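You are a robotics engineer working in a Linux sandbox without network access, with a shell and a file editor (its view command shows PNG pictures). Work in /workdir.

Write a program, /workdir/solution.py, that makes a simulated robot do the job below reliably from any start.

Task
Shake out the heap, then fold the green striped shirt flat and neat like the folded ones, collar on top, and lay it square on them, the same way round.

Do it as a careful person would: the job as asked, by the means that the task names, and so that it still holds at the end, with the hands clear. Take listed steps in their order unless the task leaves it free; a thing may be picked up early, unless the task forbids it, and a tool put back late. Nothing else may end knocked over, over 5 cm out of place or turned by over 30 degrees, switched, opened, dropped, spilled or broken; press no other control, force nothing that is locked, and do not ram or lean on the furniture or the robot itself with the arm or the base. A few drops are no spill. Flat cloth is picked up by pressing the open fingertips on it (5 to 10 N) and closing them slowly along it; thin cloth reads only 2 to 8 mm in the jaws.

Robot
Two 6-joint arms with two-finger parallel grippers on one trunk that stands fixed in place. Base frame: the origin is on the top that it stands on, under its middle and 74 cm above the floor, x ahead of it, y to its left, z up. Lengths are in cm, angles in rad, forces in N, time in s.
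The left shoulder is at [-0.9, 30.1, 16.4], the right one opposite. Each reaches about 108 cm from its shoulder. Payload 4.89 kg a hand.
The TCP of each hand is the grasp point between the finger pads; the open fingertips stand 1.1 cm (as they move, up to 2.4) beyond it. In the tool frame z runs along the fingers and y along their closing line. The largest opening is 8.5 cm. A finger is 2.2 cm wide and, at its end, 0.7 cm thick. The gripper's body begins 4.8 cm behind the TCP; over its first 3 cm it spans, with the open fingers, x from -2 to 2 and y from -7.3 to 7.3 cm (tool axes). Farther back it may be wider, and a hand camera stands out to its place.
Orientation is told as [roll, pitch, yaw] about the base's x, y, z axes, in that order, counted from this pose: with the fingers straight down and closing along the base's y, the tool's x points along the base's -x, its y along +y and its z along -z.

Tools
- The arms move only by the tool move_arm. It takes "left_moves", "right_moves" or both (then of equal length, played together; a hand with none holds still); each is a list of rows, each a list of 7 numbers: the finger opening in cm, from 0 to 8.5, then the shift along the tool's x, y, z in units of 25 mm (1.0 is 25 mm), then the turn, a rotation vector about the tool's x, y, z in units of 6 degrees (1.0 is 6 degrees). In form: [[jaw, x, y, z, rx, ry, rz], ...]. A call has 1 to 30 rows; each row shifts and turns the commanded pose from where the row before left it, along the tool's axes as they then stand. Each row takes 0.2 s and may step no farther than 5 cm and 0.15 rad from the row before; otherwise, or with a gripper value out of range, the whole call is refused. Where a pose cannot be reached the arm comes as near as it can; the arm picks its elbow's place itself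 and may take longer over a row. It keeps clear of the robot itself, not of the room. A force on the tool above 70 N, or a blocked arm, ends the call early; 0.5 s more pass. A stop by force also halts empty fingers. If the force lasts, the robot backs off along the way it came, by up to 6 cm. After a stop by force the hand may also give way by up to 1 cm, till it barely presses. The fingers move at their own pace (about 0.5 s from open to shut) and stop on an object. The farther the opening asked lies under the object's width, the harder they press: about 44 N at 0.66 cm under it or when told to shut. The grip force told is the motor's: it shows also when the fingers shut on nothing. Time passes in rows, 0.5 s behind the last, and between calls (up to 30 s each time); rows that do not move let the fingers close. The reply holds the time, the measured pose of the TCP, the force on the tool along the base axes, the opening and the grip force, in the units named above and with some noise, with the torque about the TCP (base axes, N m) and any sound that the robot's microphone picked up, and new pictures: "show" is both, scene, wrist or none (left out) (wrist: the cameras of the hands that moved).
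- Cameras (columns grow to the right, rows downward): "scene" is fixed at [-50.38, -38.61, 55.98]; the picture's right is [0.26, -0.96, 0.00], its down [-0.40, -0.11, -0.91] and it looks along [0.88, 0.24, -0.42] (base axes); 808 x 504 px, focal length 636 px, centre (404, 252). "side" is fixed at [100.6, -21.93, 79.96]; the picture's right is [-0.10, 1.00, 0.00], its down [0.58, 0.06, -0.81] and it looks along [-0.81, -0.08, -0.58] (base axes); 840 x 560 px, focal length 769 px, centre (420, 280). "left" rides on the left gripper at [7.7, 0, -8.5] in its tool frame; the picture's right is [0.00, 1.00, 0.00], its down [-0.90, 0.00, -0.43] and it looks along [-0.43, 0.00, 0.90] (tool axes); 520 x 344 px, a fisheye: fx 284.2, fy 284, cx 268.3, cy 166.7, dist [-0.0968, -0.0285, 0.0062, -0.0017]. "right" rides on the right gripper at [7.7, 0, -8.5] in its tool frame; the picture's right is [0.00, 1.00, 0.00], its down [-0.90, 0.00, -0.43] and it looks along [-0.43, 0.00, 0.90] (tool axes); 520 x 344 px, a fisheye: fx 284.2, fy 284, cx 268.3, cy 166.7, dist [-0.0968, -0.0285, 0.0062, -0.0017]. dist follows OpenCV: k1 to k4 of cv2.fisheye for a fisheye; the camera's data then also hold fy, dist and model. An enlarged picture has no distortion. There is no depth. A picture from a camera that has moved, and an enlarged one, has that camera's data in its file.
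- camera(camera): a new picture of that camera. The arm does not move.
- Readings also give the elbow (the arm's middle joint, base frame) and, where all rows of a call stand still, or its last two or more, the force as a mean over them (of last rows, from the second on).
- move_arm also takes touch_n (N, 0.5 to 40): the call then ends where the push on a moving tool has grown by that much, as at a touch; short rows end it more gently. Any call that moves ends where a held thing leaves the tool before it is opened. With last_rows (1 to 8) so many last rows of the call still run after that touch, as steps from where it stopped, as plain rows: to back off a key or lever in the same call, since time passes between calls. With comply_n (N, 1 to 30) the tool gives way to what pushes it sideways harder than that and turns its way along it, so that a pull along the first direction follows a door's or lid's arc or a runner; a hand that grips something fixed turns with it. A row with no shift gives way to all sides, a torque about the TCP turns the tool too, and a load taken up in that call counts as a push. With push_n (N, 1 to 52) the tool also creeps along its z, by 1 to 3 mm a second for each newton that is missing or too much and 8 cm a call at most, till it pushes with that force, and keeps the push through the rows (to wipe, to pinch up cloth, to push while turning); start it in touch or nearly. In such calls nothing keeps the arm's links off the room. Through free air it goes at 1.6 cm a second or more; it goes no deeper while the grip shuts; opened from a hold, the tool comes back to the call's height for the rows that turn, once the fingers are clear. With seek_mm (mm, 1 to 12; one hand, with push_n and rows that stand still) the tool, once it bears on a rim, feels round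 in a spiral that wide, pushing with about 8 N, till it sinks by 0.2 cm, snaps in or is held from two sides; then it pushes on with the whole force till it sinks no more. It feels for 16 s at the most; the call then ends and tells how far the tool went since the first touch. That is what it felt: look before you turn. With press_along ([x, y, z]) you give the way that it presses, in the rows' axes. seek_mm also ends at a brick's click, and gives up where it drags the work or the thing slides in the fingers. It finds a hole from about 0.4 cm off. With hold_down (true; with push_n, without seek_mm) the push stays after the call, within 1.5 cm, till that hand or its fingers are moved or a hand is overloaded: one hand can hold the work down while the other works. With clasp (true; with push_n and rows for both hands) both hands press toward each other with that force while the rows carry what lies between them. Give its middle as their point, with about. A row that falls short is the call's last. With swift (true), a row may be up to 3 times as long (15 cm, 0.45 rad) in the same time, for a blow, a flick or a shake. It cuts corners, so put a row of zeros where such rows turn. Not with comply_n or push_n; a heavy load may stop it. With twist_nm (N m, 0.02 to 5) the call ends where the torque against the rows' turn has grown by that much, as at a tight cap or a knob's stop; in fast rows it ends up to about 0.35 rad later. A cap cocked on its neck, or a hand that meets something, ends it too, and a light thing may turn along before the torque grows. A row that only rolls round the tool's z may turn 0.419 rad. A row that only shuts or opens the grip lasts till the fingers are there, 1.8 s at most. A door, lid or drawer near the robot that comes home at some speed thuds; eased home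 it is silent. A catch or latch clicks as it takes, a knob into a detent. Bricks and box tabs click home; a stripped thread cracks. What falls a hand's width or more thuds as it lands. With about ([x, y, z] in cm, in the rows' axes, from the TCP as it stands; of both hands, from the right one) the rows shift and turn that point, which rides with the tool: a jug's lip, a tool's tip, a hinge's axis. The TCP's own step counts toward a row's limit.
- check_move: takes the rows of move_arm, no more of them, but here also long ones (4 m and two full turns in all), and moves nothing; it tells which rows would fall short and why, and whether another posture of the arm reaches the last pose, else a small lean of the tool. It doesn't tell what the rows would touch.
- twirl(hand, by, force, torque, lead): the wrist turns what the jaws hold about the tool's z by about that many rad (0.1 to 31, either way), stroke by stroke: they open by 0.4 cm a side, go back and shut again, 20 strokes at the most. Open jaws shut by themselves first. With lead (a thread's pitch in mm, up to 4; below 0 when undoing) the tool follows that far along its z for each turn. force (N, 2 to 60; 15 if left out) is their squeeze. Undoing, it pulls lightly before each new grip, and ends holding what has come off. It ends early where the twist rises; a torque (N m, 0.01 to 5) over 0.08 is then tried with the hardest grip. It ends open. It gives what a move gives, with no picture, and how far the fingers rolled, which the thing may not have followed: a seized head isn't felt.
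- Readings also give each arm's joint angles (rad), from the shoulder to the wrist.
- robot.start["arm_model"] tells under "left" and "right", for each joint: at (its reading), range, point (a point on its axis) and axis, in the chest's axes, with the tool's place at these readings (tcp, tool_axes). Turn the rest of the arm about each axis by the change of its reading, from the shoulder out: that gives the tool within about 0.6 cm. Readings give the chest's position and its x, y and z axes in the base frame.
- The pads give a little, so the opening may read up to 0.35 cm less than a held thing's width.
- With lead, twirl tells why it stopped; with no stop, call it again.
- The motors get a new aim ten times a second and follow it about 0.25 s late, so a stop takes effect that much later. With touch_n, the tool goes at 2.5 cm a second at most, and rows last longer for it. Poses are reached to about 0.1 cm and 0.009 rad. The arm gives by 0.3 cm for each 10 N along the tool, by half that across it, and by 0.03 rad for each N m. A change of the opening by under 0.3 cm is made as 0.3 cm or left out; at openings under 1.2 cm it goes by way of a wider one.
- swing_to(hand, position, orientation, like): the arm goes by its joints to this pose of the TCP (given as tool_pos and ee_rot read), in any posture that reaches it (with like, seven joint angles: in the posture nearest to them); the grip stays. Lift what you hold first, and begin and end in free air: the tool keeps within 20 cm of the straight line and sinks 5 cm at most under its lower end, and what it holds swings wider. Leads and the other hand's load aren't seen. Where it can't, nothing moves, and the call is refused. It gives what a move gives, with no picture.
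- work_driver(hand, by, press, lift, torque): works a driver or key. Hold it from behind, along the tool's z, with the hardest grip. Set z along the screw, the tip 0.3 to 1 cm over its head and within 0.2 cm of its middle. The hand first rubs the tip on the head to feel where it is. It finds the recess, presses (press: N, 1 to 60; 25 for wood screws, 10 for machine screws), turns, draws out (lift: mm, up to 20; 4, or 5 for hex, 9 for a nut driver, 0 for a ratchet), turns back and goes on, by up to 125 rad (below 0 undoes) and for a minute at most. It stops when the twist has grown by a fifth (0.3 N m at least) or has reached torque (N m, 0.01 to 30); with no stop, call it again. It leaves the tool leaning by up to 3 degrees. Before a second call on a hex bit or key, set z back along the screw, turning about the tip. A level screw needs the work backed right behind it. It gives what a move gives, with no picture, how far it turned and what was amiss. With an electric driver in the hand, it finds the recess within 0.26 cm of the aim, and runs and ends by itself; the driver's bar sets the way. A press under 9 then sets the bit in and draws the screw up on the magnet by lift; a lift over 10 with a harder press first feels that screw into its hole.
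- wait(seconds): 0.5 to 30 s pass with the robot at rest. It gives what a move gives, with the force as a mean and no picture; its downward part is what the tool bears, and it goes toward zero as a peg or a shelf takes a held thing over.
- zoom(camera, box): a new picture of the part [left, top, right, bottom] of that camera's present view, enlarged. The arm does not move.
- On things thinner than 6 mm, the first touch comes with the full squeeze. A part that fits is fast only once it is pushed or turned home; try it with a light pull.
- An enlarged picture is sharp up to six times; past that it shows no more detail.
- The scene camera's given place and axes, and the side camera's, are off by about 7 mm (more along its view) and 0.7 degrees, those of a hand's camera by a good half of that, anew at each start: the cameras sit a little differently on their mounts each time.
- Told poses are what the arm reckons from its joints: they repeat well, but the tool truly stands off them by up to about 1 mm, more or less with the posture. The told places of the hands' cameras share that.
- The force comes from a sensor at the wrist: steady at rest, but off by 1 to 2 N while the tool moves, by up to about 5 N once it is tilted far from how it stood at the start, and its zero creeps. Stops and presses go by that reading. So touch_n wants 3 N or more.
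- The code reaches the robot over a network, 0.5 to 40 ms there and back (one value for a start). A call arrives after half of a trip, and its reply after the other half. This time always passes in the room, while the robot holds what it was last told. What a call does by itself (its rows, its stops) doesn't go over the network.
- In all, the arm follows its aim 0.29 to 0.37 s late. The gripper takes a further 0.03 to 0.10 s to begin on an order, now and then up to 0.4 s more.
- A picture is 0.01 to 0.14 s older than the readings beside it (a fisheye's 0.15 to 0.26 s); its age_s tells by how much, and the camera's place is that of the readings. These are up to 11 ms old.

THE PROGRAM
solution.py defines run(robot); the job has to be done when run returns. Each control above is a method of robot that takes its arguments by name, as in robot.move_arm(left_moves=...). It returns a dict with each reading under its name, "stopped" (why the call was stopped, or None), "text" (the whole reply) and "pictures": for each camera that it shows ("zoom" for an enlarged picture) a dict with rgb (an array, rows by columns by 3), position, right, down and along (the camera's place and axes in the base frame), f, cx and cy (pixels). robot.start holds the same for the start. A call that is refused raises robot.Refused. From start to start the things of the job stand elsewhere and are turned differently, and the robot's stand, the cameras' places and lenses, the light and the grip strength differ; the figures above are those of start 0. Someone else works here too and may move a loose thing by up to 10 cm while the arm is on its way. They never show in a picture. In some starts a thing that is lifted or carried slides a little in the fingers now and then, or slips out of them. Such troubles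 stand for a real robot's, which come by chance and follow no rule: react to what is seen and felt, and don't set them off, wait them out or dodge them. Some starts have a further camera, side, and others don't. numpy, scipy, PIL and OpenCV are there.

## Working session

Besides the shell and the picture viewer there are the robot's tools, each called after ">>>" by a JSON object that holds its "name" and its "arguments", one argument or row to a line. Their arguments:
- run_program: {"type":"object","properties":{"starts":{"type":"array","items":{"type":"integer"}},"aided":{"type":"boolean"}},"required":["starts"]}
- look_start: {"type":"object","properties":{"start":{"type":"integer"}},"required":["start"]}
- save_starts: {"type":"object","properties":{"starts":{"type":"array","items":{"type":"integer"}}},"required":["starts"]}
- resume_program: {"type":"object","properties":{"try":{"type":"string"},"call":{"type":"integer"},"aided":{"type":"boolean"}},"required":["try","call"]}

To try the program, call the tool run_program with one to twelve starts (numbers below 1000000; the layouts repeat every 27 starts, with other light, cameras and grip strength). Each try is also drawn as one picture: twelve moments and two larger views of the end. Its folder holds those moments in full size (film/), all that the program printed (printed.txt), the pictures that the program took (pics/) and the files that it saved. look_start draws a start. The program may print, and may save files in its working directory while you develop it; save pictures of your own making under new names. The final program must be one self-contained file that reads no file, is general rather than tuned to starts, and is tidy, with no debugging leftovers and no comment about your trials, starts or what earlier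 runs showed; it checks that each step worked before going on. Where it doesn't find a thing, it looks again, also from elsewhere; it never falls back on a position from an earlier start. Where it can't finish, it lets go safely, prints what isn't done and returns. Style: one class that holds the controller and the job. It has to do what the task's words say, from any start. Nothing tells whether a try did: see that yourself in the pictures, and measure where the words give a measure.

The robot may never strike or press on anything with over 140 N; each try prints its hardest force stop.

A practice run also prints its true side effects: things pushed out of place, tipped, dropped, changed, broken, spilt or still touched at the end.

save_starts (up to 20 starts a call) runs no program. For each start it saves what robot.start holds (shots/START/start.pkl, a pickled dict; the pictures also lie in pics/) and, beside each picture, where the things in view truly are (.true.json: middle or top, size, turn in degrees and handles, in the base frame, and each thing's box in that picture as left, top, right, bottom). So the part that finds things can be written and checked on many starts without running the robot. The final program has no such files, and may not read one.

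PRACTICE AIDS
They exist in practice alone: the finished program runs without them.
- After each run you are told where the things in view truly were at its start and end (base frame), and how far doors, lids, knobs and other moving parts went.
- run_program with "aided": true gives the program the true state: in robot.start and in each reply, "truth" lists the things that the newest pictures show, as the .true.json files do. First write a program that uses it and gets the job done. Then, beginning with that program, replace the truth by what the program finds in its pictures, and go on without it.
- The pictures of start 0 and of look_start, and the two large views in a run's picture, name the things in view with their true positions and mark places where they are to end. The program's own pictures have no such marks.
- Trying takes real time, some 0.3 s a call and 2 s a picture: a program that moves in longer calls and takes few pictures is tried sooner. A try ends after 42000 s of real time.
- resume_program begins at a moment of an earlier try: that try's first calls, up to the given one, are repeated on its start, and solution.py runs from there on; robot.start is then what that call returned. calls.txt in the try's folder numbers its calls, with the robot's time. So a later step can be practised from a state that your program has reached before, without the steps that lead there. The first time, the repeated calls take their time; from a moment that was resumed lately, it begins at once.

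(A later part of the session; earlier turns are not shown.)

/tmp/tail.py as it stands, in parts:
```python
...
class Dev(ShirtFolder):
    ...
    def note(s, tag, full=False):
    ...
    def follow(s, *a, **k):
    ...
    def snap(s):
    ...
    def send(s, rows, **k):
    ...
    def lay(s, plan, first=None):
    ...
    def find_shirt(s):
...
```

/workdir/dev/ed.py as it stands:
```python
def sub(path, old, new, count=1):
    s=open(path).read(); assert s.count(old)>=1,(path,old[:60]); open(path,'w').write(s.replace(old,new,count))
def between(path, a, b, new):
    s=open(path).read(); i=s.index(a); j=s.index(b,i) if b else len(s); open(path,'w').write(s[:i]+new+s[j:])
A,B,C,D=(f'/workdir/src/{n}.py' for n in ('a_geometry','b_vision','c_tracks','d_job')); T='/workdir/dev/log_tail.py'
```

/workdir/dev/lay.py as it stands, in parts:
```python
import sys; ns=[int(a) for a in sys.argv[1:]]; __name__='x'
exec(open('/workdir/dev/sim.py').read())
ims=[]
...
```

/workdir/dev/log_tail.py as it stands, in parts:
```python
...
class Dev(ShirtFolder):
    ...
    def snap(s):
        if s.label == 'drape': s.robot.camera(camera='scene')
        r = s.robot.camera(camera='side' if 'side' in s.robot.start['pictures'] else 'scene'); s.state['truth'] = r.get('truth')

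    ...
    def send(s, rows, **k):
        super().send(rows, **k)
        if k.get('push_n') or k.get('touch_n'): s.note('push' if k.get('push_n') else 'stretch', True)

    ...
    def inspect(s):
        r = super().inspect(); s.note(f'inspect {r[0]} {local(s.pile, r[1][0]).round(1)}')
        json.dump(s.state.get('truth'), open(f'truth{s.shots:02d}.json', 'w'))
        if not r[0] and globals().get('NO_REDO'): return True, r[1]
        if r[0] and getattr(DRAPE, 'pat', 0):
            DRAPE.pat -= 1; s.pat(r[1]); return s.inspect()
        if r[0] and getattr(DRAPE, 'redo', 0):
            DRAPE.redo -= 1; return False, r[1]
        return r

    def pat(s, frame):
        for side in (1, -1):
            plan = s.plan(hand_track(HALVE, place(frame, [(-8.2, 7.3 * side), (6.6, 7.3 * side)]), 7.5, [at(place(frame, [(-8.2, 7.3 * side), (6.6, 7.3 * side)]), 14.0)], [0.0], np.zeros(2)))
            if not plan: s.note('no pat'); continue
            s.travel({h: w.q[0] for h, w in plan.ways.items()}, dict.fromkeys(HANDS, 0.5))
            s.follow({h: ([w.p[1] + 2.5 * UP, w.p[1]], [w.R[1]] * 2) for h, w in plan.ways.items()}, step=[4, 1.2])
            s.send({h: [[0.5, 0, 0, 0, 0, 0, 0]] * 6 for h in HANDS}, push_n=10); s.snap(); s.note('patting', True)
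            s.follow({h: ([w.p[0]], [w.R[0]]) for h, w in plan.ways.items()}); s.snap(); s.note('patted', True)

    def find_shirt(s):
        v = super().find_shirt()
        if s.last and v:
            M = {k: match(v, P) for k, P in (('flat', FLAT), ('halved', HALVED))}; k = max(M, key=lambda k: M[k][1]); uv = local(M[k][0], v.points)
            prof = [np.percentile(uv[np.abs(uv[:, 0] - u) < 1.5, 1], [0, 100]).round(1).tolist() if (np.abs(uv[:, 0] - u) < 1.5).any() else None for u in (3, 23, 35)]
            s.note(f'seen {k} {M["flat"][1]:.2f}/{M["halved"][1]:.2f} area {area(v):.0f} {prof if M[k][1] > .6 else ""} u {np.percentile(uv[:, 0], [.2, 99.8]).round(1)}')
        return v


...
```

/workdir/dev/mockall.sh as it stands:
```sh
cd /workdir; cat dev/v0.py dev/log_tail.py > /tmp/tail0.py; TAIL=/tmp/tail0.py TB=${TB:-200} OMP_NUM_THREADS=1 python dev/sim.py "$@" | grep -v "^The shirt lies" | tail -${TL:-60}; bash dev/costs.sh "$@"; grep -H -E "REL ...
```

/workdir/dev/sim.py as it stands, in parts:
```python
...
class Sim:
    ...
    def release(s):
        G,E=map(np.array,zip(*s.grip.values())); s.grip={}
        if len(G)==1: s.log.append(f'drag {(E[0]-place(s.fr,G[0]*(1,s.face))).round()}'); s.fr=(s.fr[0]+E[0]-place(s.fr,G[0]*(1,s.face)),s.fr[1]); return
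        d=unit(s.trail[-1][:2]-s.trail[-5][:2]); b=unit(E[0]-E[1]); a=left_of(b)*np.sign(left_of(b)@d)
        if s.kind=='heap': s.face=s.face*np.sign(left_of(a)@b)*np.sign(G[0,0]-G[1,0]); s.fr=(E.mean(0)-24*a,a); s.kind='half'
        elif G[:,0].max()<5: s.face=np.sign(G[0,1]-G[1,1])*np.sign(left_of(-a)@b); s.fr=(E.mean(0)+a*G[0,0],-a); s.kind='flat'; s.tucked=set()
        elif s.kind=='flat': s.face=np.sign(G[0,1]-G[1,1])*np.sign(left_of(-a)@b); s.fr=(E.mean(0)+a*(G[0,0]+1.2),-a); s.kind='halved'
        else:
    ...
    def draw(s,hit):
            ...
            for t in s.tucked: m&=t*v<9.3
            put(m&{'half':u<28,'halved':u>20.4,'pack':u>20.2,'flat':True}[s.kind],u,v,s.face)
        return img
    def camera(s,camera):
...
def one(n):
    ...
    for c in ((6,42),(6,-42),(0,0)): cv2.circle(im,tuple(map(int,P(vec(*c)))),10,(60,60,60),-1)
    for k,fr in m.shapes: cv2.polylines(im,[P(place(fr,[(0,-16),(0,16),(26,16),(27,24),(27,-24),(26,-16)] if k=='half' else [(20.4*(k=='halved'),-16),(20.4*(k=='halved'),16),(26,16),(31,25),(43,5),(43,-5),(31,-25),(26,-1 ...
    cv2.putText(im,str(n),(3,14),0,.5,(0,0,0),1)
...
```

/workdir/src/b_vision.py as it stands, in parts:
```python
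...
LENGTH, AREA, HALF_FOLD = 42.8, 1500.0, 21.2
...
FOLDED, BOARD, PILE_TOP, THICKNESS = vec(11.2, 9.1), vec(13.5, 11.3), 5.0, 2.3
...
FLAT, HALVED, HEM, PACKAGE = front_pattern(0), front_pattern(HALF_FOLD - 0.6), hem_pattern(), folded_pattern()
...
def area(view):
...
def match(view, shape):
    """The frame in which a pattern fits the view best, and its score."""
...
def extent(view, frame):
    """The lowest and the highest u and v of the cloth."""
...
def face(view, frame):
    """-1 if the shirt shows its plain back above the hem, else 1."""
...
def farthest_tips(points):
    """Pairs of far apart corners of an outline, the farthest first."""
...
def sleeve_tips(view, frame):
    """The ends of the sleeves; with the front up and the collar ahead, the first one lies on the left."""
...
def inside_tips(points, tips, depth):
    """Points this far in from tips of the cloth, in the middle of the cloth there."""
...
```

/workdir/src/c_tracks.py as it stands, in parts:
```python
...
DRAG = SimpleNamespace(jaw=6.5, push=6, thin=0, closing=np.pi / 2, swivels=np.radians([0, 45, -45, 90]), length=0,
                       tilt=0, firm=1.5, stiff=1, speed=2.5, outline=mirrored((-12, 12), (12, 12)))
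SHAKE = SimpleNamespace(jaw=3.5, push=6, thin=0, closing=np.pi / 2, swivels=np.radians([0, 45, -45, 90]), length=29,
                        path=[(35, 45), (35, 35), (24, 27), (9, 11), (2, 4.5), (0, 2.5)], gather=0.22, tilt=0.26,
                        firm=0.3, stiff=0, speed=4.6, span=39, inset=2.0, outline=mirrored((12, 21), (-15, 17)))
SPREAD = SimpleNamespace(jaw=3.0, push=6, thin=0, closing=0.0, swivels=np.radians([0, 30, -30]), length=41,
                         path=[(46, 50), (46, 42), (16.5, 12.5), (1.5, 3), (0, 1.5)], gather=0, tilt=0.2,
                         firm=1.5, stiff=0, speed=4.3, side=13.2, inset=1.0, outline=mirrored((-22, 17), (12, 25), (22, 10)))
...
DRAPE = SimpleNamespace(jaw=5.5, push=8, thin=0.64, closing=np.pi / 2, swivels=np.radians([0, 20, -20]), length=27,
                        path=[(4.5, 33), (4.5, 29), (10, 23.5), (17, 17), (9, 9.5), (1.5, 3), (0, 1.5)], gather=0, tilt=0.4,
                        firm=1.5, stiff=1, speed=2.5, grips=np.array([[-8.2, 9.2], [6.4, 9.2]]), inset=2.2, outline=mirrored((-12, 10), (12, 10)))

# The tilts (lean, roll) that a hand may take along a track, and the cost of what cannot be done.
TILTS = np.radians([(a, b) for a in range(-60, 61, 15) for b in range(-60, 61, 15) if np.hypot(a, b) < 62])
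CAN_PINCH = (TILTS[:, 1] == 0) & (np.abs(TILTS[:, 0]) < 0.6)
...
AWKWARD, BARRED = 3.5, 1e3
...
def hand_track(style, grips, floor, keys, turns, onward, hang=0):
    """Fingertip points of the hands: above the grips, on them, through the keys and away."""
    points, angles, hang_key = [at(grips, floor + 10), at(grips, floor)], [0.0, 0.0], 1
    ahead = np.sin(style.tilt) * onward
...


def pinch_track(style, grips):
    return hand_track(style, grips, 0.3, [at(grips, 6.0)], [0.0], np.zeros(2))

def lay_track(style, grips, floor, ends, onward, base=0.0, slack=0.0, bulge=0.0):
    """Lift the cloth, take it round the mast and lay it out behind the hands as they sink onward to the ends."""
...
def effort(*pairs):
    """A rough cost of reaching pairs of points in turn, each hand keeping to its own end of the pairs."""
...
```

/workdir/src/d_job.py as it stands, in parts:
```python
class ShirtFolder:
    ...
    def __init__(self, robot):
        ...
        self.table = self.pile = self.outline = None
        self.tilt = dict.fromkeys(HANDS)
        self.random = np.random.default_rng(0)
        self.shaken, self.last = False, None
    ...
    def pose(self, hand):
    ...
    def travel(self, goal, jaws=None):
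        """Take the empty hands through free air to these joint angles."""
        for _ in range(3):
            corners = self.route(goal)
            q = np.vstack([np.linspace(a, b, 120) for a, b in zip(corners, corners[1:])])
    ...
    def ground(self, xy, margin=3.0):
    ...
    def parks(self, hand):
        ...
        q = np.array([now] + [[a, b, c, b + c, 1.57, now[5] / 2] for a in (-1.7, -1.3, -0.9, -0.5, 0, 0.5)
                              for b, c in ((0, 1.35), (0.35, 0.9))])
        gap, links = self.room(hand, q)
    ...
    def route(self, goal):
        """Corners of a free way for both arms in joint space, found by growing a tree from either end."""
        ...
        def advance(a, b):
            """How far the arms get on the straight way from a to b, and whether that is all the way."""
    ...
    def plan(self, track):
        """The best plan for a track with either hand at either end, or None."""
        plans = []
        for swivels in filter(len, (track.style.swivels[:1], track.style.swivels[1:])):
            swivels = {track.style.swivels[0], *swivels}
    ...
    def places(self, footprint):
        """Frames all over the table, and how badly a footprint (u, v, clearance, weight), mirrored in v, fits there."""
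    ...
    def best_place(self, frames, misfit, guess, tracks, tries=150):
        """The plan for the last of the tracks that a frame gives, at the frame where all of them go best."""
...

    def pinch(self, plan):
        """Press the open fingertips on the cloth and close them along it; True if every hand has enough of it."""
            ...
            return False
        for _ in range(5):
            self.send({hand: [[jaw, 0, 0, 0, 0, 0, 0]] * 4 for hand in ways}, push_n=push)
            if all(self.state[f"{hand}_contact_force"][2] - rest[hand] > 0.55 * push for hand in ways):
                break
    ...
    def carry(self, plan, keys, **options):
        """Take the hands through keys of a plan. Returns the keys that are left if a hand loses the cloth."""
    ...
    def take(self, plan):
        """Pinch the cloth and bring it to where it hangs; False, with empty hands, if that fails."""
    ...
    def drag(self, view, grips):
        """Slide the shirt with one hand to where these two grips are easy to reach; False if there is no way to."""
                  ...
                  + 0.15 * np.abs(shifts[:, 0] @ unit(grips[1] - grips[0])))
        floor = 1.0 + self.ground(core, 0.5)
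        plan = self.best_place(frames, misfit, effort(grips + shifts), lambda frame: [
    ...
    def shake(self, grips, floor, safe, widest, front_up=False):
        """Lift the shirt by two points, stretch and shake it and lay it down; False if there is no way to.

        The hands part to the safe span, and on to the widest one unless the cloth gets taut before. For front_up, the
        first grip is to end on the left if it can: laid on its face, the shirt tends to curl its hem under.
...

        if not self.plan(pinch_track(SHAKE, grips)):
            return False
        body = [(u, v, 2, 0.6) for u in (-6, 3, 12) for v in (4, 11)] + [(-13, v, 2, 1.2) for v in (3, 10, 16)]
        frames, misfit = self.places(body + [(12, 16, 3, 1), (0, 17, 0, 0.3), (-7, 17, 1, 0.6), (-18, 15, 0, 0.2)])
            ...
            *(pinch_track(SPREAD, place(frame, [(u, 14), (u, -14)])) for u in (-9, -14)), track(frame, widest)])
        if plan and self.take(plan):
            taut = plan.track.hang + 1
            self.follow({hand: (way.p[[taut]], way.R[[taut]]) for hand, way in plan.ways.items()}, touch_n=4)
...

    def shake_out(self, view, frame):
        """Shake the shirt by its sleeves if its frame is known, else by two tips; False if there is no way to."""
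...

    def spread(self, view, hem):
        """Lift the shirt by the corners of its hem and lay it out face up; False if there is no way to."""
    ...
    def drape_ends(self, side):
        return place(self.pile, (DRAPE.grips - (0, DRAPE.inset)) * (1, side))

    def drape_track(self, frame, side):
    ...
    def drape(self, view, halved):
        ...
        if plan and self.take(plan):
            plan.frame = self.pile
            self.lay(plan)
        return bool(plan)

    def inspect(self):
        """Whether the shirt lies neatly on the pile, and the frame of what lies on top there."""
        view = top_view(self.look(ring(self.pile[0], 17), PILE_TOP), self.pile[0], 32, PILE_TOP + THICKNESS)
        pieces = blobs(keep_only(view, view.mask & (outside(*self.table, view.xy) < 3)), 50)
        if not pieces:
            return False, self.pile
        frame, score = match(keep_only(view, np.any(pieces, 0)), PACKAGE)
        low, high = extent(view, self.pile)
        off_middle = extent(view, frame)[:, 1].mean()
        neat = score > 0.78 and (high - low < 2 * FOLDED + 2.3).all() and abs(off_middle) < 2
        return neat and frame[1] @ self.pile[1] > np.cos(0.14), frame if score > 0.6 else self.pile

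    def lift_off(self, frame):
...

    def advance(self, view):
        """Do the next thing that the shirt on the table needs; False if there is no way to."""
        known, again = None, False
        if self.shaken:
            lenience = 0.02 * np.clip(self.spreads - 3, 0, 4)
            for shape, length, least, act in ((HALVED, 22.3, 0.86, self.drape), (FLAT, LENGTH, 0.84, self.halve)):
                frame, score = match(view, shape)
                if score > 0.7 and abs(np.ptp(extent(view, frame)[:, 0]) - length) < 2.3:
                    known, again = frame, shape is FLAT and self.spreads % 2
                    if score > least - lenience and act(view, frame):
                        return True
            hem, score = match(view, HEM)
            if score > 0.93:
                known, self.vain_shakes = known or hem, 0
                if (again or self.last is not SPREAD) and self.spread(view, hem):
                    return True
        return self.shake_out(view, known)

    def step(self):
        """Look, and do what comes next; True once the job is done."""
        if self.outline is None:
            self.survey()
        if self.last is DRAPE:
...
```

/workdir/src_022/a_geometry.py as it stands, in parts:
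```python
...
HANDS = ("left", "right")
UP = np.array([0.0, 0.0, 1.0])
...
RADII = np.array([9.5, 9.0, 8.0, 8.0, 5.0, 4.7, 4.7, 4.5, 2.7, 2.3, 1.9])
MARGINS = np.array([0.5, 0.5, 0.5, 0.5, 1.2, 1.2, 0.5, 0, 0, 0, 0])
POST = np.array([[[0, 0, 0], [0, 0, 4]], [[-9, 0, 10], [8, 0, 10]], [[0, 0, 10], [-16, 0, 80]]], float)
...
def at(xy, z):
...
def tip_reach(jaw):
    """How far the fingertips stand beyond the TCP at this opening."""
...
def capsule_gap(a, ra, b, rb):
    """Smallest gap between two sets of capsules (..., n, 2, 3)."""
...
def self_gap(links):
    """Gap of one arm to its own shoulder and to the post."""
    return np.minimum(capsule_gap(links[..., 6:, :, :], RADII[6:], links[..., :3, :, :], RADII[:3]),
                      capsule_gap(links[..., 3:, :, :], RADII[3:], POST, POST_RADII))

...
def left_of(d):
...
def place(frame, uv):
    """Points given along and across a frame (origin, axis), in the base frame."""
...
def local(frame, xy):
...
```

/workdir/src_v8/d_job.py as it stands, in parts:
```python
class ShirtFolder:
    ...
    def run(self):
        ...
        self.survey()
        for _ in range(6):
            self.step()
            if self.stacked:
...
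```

```bash
cd /workdir; cp -r src src_024; cat > /tmp/e.py <<'E'
exec(open('/workdir/dev/ed.py').read())
# margins
sub(A,"MARGINS = np.array([0.5, 0.5, 0.5, 0.5, 1.2, 1.2, 0.5, 0, 0, 0, 0])","MARGINS = np.array([0.5, 0.5, 0.5, 0.5, 1.2, 1.2, 0.5, 0, 0, 0, 2.5])")
sub(A,"""    return np.minimum(capsule_gap(links[..., 6:, :, :], RADII[6:], links[..., :3, :, :], RADII[:3]),
""","""    return np.minimum(capsule_gap(links[..., 6:, :, :], (RADII + MARGINS)[6:], links[..., :3, :, :], RADII[:3]),
""")
sub(D,"for b, c in ((0, 1.35), (0.35, 0.9))])","for b, c in ((0, 1.35), (0, 1.0), (0.35, 0.9))])")
sub(D,"""        for _ in range(3):
            corners = self.route(goal)""","""        for _ in range(6):
            corners = self.route(goal)""")
# fingertips off the board
sub(D,"""        plans = []
        for swivels in filter""","""        plans, tips = [], np.linspace(track.points[:-1], track.points[1:], 6)
        if (tips[..., 2] < self.ground(tips)).any():
            return None
        for swivels in filter""")
sub(D,"floor = 1.0 + self.ground(core, 0.5)","floor = 1.0 + self.ground(core, -3.5)")
# pinch
between(D,"    def pinch(self, plan):","        for _ in range(5):\n            self.send({hand: [[jaw","""    def descend(self, plan, jaw, rise):
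        \"\"\"Bring the fingertips down to this far above the plan's grips; False if something stops them much higher.\"\"\"
        ways = plan.ways
        self.travel({**plan.park, **{hand: way.q[0] for hand, way in ways.items()}}, dict.fromkeys(ways, jaw))
        self.rest = {hand: self.state[f"{hand}_contact_force"][2] for hand in ways}
        goals = {hand: way.p[1] + (rise + 1.1 * abs(way.R[1][2, 0])) * UP + (tip_reach(0) - tip_reach(jaw)) * way.R[1][:, 2]
                 for hand, way in ways.items()}
        self.follow({hand: ([goals[hand]], [way.R[1]]) for hand, way in ways.items()}, touch_n=10)
        return all(np.linalg.norm(self.pose(hand)[0] - goals[hand]) < 2.2 for hand in ways)

    def pinch(self, plan):
        \"\"\"Press the open fingertips on the cloth and close them along it; True if every hand has enough of it.\"\"\"
        style, ways = plan.track.style, plan.ways
        jaw, push = style.jaw + 0.8 * min(self.misses, 2), style.push + min(self.misses, 2)
        if not self.descend(plan, jaw, 0.6):
            return False
""")
sub(D,"- rest[hand] > 0.55","- self.rest[hand] > 0.55")
sub(D,"        self.tilt = dict.fromkeys(HANDS)\n","        self.tilt, self.rest = dict.fromkeys(HANDS), {}\n")
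# shake
between(D,"        The hands part to the safe span","        if plan and self.take(plan):\n            taut","""        The hands part to the safe span, and on to the widest one unless the cloth gets taut before. With front_up, the
        first grip ends on the left.
        \"\"\"
        def track(frame, span):
            ends = place(frame, [(12, span / 2), (12, -span / 2)])
            ends = ends if front_up or effort(grips, ends) < effort(grips, ends[::-1]) else ends[::-1]
            return lay_track(SHAKE, grips, floor, ends, frame[1], slack=max(0.1, span - safe))

        if not self.plan(pinch_track(SHAKE, grips)):
            return False
        hem = 12 - SHAKE.laid[self.shaken]
        body = [(u, v, 2, 0.6) for u in np.linspace(hem + 7, 12, 3) for v in (4, 11)]
        rim = [(hem + 1, v, 3, 1.2) for v in (3, 10, 16)] + [(hem + 7, 17, 1, 0.6), (hem - 3, 15, 0, 0.2)]
        frames, misfit = self.places(body + rim + [(12, 16, 3, 1), (0, 17, 0, 0.3)])
        ends, corners = (place(frames, [(u, v), (u, -v)]) for u, v in ((12, 0.4 * widest), (hem + 2, 14)))
        guess = np.minimum(effort(grips, ends), effort(grips, ends[:, ::-1]) + BARRED * front_up) + effort(corners)
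        plan = self.best_place(frames, misfit, guess, lambda frame: [
            *(pinch_track(SPREAD, place(frame, [(hem + u, 14), (hem + u, -14)])) for u in (6, 1)), track(frame, widest)])
""")
between(D,"    def shake_out(self, view, frame):","    def spread(","""    def shake_by(self, view, tips, front_up):
        \"\"\"Shake the shirt by these tips, or first drag it to where they are handy; False if there is no way to.\"\"\"
        grips = inside_tips(view.points, tips, SHAKE.inset + 0.5 * min(self.misses, 2))
        apart = np.linalg.norm(grips[1] - grips[0])
        easy = self.plan(pinch_track(SHAKE, grips))
        if not self.shaken and self.last is not DRAG and (not easy or easy.cost > AWKWARD) and self.drag(view, grips):
            return True
        widest = max(SHAKE.span, apart)
        safe = min(widest, apart * (0.5 + 0.5 * np.sqrt(max(1, AREA / area(view)))))
        return self.shake(grips, 0.3 + self.ground(grips, -3.5), safe, widest, front_up)

    def shake_out(self, view, frame):
        \"\"\"Shake the shirt by its sleeves if its frame is known, else by two tips; False if there is no way to.\"\"\"
        pairs = [(sleeve_tips(view, frame), True)] if frame else []
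        pairs += [(tips, False) for tips in farthest_tips(view.points)]
        first = (self.vain_shakes + self.misses // 2) % 4
        return (any(self.shake_by(view, *pair) for pair in pairs[first:] + pairs[:first])
                or self.last is not DRAG and any(self.drag(view, tips) for tips, _ in pairs[:3]))

""")
sub(C,"span=39, inset=2.0,","span=39, inset=2.0, laid=(27, 33),")
# advance
between(D,"    def advance(self, view):","    def step(","""    def advance(self, view):
        \"\"\"Do the next thing that the shirt on the table needs; False if there is no way to.\"\"\"
        known, again, hopeful = None, False, self.misses < 4
        if self.shaken:
            lenience = 0.02 * np.clip(self.spreads - 3, 0, 4)
            for shape, length, least, act in ((HALVED, 22.3, 0.86, self.drape), (FLAT, LENGTH, 0.84, self.halve)):
                frame, score = match(view, shape)
                if score > 0.7 and abs(np.ptp(extent(view, frame)[:, 0]) - length) < 2.3:
                    known, again = frame, shape is FLAT and self.spreads % 2
                    if hopeful and score > least - lenience and act(view, frame):
                        return True
            hem, score = match(view, HEM)
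            if score > 0.93:
                known, self.vain_shakes = known or hem, 0
                # Laid on its face, the shirt curls its hem under, so it is turned over first.
                if hopeful and face(view, hem) < 0 and self.shake_by(view, sleeve_tips(view, hem), True):
                    return True
                if hopeful and (again or self.last is not SPREAD) and self.spread(view, hem):
                    return True
        return self.shake_out(view, known)

""")
# pat
sub(D,"""        return place(self.pile, (DRAPE.grips - (0, DRAPE.inset)) * (1, side))
""","""        return place(self.pile, (DRAPE.grips + (0.5, -DRAPE.inset)) * (1, side))
""")
sub(D,"""            plan.frame = self.pile
            self.lay(plan)
        return bool(plan)
""","""            plan.frame = self.pile
            self.lay(plan)
            for side in (1, -1):
                self.pat(self.drape_ends(side))
        return bool(plan)

    def pat(self, spots):
        \"\"\"Press the folded shirt flat at these spots, at one after the other if the hands can't do it together.\"\"\"
        plan = self.plan(pinch_track(PAT, spots, PILE_TOP + 0.9))
        if plan:
            self.descend(plan, PAT.jaw, 0)
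            self.carry(plan, [0])
        elif len(spots) > 1:
            for spot in spots:
                self.pat(spot[None])
""")
sub(C,"""def pinch_track(style, grips):
    return hand_track(style, grips, 0.3, [at(grips, 6.0)], [0.0], np.zeros(2))""","""def pinch_track(style, grips, floor=0.3):
    return hand_track(style, grips, floor, [at(grips, floor + 6)], [0.0], np.zeros(2))""")
sub(C,"\n# The tilts (lean","PAT = SimpleNamespace(jaw=0.5, closing=np.pi / 2, swivels=np.radians([0, 45, -45]), length=0, tilt=0, firm=0, stiff=0)\n\n# The tilts (lean")
sub(D,"        if not self.plan(pinch_track(SHAKE, grips)):\n            return False\n        hem","        if not self.plan(pinch_track(SHAKE, grips, floor)):\n            return False\n        hem")
# dev tail
between(T,"        if r[0] and getattr(DRAPE, 'pat', 0):","        if r[0] and getattr(DRAPE, 'redo'","")
between(T,"    def pat(s, frame):","    def find_shirt(s):","""    def pat(s, spots):
        super().pat(spots); s.snap(); s.note(f'patted {len(spots)} {local(s.pile, spots)[0, 1]:.0f}', True)

""")
sub(T,"s.note('push' if k.get('push_n') else 'stretch', True)","s.note('push' if k.get('push_n') else 'touch', True)")
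sub(T,"if s.label == 'drape': s.robot.camera(camera='scene')\n        ","")
# mock
S='/workdir/dev/sim.py'
sub(S,"s.fr=(E.mean(0)-24*a,a); s.kind='half'\n","s.fr=(E.mean(0)-25*a,a); s.kind='half'; s.len=28\n        elif s.kind in('half','flat') and G[:,0].min()>15 and np.abs(G[:,1]).min()>14: s.face=np.sign(G[0,1]-G[1,1])*np.sign(left_of(a)@b); s.fr=(E.mean(0)-32*a,a); s.kind='half'; s.len=34\n")
sub(S,"{'half':u<28,","{'half':u<getattr(s,'len',28),")
sub(S,"[(0,-16),(0,16),(26,16),(27,24),(27,-24),(26,-16)] if k=='half'","[(0,-16),(0,16),(26,16),(29,24),(29,-24),(26,-16)] if k=='half'")
E
python /tmp/e.py; sed -i 's/floor + 10), at(grips, floor)\]/floor + 10), at(grips, floor)]/' src/c_tracks.py; cat dev/costs.sh; (time timeout 570 bash dev/mockall.sh $(seq 0 26)) 2>&1 | cut -c1-260
```

```text
for n in "$@"; do echo -n "$n: "; grep -E " cost " /tmp/mock_start$n/log.txt | sed -E 's/\] t=.*//; s/^\[//; s/ cost//; s/left/L/g; s/right/R/g; s/ +/ /g; s/\[ /[/g; s/ sw0//g; s/\/\[[^]]*\]//g' | tr '\n' '|'; echo; done
0 t=130 cpu=23  drag [6. 9.] | half+ [38 41] -180 | flat+ [51 38] 165 | halved+ [47 44] 135 | pack [0.6 0.5] face 1 side 1
1 t=129 cpu=21  half+ [ 29 -10] -135 | flat+ [ 29 -13] -150 | halved+ [ 29 -13] -150 | pack [ 0.9 -0.6] face 1 side -1
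2 t=163 cpu=24  drag [15. 12.] | half- [35 14] 150 | half+ [38 15] -30 | flat+ [35 17] 30 | halved+ [41 11] -45 | pack [0.7 0.5] face 1 side 1
3 t=128 cpu=19  half+ [ 29 -10] -135 | flat+ [ 35 -10] -150 | halved+ [ 38 -16] -150 | pack [0.5 0.5] face 1 side 1
4 t=129 cpu=16  half+ [ 32 -10] -135 | flat+ [ 32 -10] -135 | halved+ [ 32 -10] -135 | pack [0.7 0.5] face 1 side 1
5 t=150 cpu=40  drag [9. 3.] | half+ [ 20 -16] -135 | flat+ [ 29 -25] -90 | halved+ [ 26 -10] -30 | pack [ 0.8 -0.5] face 1 side -1
6 t=122 cpu=17  half+ [ 26 -13] -135 | flat+ [ 35 -10] -90 | halved+ [ 35 -16] 165 | pack [ 0.4 -0.5] face 1 side -1
7 t=137 cpu=20  drag [0. 9.] | half+ [41 41] 165 | flat+ [62 32] 135 | halved+ [53 35] 90 | pack [0.7 0.5] face 1 side 1
8 t=139 cpu=18  half+ [ 29 -10] -135 | flat+ [ 32 -10] -135 | halved+ [ 29 -13] -165 | pack [0.4 0.5] face 1 side 1
9 t=132 cpu=19  half+ [ 29 -10] -135 | flat+ [ 35 -13] 150 | halved+ [ 41 -10] -165 | pack [ 0.8 -0.5] face 1 side -1
10 t=130 cpu=18  half+ [ 35 -10] 120 | flat+ [ 41 -19] -150 | halved+ [ 44 -21] -105 | pack [0.6 0.5] face 1 side 1
11 t=135 cpu=18  half+ [29 -4] 165 | flat+ [ 29 -10] 105 | halved+ [32 -4] 150 | pack [0.7 0.5] face 1 side 1
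12 t=146 cpu=34  drag [6. 6.] | half+ [ 26 -13] -180 | flat+ [ 20 -16] 60 | halved+ [ 23 -13] -45 | pack [0.7 0.5] face 1 side 1
13 t=133 cpu=22  drag [12.  9.] | half- [38  8] 165 | flat+ [35 17] 30 | halved+ [41 11] -45 | pack [0.7 0.5] face 1 side 1
14 t=126 cpu=17  half+ [ 32 -19] -135 | flat+ [ 41 -19] -150 | halved+ [ 44 -10] -165 | pack [0.7 0.5] face 1 side 1
15 t=116 cpu=17  half+ [ 47 -31] -165 | flat+ [ 50 -31] -135 | halved+ [ 50 -28] -90 | pack [0.7 0.5] face 1 side 1
16 t=110 cpu=15  half+ [ 41 -28] -165 | flat+ [ 47 -22] -135 | halved+ [ 44 -22] -105 | pack [0.6 0.5] face 1 side 1
17 t=179 cpu=25  drag [24. 18.] | half- [35 11] 150 | half+ [38 21] -30 | flat+ [38 20] 75 | halved+ [38 11] -45 | pack [0.6 0.5] face 1 side 1
18 t=128 cpu=22  half+ [ 29 -10] -135 | flat+ [ 29 -10] -150 | halved+ [20  5] -165 | pack [1.  0.5] face 1 side 1
19 t=138 cpu=23  drag [15.  6.] | half+ [ 29 -13] -180 | flat+ [ 29 -18] -90 | halved+ [ 26 -16] -135 | pack [0.4 0.5] face 1 side 1
20 t=132 cpu=19  half+ [ 29 -13] -135 | flat+ [ 29 -10] -150 | halved+ [35 -4] -165 | pack [1.1 0.5] face 1 side 1
21 t=142 cpu=22  half+ [ 20 -16] -135 | flat+ [ 29 -19] -90 | halved+ [ 29 -16] 165 | pack [ 0.7 -0.5] face 1 side -1
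22 t=128 cpu=16  half+ [ 32 -10] -135 | flat+ [ 32 -10] -135 | halved+ [ 35 -13] -135 | pack [0.7 0.6] face 1 side 1
23 t=146 cpu=19  half+ [32 -7] 180 | flat+ [ 32 -18] -90 | halved+ [ 29 -22] -75 | pack [0.5 0.5] face 1 side 1
24 t=150 cpu=27  drag [9. 3.] | half+ [ 29 -13] -180 | flat+ [ 26 -13] 105 | halved+ [ 28 -10] -0 | pack [ 0.6 -0.4] face 1 side -1
25 t=124 cpu=16  half+ [ 32 -19] -135 | flat+ [ 35 -13] -135 | halved+ [ 41 -13] -105 | pack [0.7 0.4] face 1 side 1
26 t=140 cpu=17  half+ [ 26 -13] -135 | flat+ [ 35 -13] -90 | halved+ [ 29 -13] -75 | pack [0.4 0.5] face 1 side 1
0: drag 0.0 L [0 0]|shake 9.5 L sw45 [11 -11] R sw-45 [21 21]|spread 1.9 R [0 0] L [0 0]|halve 1.8 R [0 0] L [0 0]|drape 1.2 R [15 0] L [0 0]|
1: shake 1.0 L [15 0] R [0 0]|spread 2.4 R [0 0] L [0 0]|halve 1.6 R [0 0] L [0 0]|drape 6.6 R sw-20 [14 5] L [0 0]|
2: drag 0.0 R [0 0]|shake 3.4 L [-15 0] R [-15 0]|shake 3.3 L [15 0] R [30 0]|spread 1.6 L [0 0] R [0 0]|halve 1.1 L [-15 0] R [0 0]|drape 1.7 L [15 0] R [0 0]|
3: shake 1.0 L [15 0] R [0 0]|spread 1.3 R [0 0] L [0 0]|halve 0.6 R [0 0] L [0 0]|drape 6.7 R [30 0] L [-15 0]|
4: shake 0.8 R [15 0] L [0 0]|spread 1.3 R [0 0] L [0 0]|halve 0.8 R [0 0] L [0 0]|drape 2.8 L [15 0] R [0 0]|
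5: drag 0.0 L [0 0]|shake 3.4 L [15 0] R [0 0]|spread 3.0 R [0 0] L [0 0]|halve 4.6 L [15 0] R [30 0]|drape 8.3 L [0 0] R [-15 0]|
6: shake 2.7 L [15 0] R [0 0]|spread 0.8 R [0 0] L [0 0]|halve 2.4 R [0 0] L [0 0]|drape 4.0 L [15 0] R [0 0]|
7: drag 0.2 L [0 0]|shake 9.2 L [30 0] R [30 0]|spread 1.2 R [0 0] L [0 0]|halve 1.4 R [0 0] L [0 0]|drape 1.1 R [15 0] L [0 0]|
8: shake 1.3 R [15 0] L [0 0]|spread 1.3 R [0 0] L [0 0]|halve 2.2 R [0 0] L [0 0]|drape 5.1 R [30 0] L [0 0]|
9: shake 1.0 L [15 0] R [0 0]|spread 0.7 R [0 0] L [0 0]|halve 0.8 R [0 0] L [0 0]|drape 5.5 R [15 0] L [-15 0]|
10: shake 1.3 L [15 0] R [0 0]|spread 3.5 R [-30 0] L [0 0]|halve 0.4 R [0 0] L [0 0]|drape 1.1 L [15 0] R [0 0]|
11: shake 2.1 L [0 0] R [-15 0]|spread 1.6 R [0 0] L [0 0]|halve 4.0 L [0 0] R [0 0]|drape 3.6 R [15 0] L [0 0]|
12: drag 0.0 L [0 0]|shake 3.1 L [15 0] R [0 0]|spread 4.1 R sw-30 [0 0] L [0 0]|halve 3.5 L [0 0] R [-15 0]|drape 4.2 L [15 0] R [0 0]|
13: drag 0.0 R [0 0]|shake 3.8 L [-15 0] R [-15 0]|spread 1.3 R [0 0] L [0 0]|halve 1.1 L [-15 0] R [0 0]|drape 1.9 L [15 0] R [0 0]|
14: shake 2.0 L [15 0] R [0 0]|spread 1.2 R [0 0] L [0 0]|halve 0.4 R [0 0] L [0 0]|drape 2.1 L [15 0] R [0 0]|
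15: shake 1.1 L [15 0] R [0 0]|spread 1.1 R [0 0] L [0 0]|halve 0.5 R [0 0] L [0 0]|drape 1.3 L [15 0] R [0 0]|
16: shake 1.0 L [15 0] R [0 0]|spread 1.1 R [0 0] L [0 0]|halve 0.3 R [0 0] L [0 0]|drape 1.0 L [15 0] R [0 0]|
17: drag 0.0 R [0 0]|shake 3.7 L [-15 0] R [-15 0]|shake 5.7 L [15 0] R sw-45 [21 21]|spread 2.7 L [15 0] R [15 0]|halve 1.5 L [-15 0] R [0 0]|drape 1.9 L [15 0] R [0 0]|
18: shake 5.6 L sw90 [0 15] R [0 0]|spread 1.8 R [0 0] L [0 0]|halve 3.1 R [0 0] L [0 0]|drape 8.2 R [15 0] L [0 0]|
19: drag 0.4 L [0 0]|shake 2.6 L [15 0] R [0 0]|spread 2.5 R [0 0] L [0 0]|halve 7.6 L [15 0] R [30 0]|drape 5.6 L [30 0] R [15 0]|
20: shake 2.9 L [0 0] R [-15 0]|spread 1.8 R [0 0] L [0 0]|halve 1.0 R [0 0] L [0 0]|drape 8.9 R sw-20 [14 5] L [-15 0]|
21: shake 3.4 L [15 0] R [0 0]|spread 2.6 R [0 0] L [0 0]|halve 3.6 R [0 0] L [0 0]|drape 4.7 R [15 0] L [0 0]|
22: shake 0.9 R [15 0] L [0 0]|spread 1.3 R [0 0] L [0 0]|halve 1.5 R [0 0] L [0 0]|drape 1.9 L [15 0] R [0 0]|
23: shake 2.0 L [15 0] R [0 0]|spread 1.5 R [0 0] L [0 0]|halve 3.4 R [0 0] L [0 0]|drape 3.3 L [15 0] R [0 0]|
24: drag 0.0 L [0 0]|shake 2.7 L [15 0] R [0 0]|spread 3.6 R [0 0] L [0 0]|halve 3.0 L [0 0] R [0 0]|drape 9.0 L sw-20 [14 5] R [-15 0]|
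25: shake 2.4 L [15 0] R [0 0]|spread 1.7 R [0 0] L [0 0]|halve 0.4 R [0 0] L [0 0]|drape 1.4 L [15 0] R [0 0]|
26: shake 3.6 L [15 0] R [15 0]|spread 1.0 R [0 0] L [0 0]|halve 2.8 R [0 0] L [0 0]|drape 5.3 L [15 0] R [0 0]|

real	4m47.559s
user	9m13.402s
sys	0m6.199s
```

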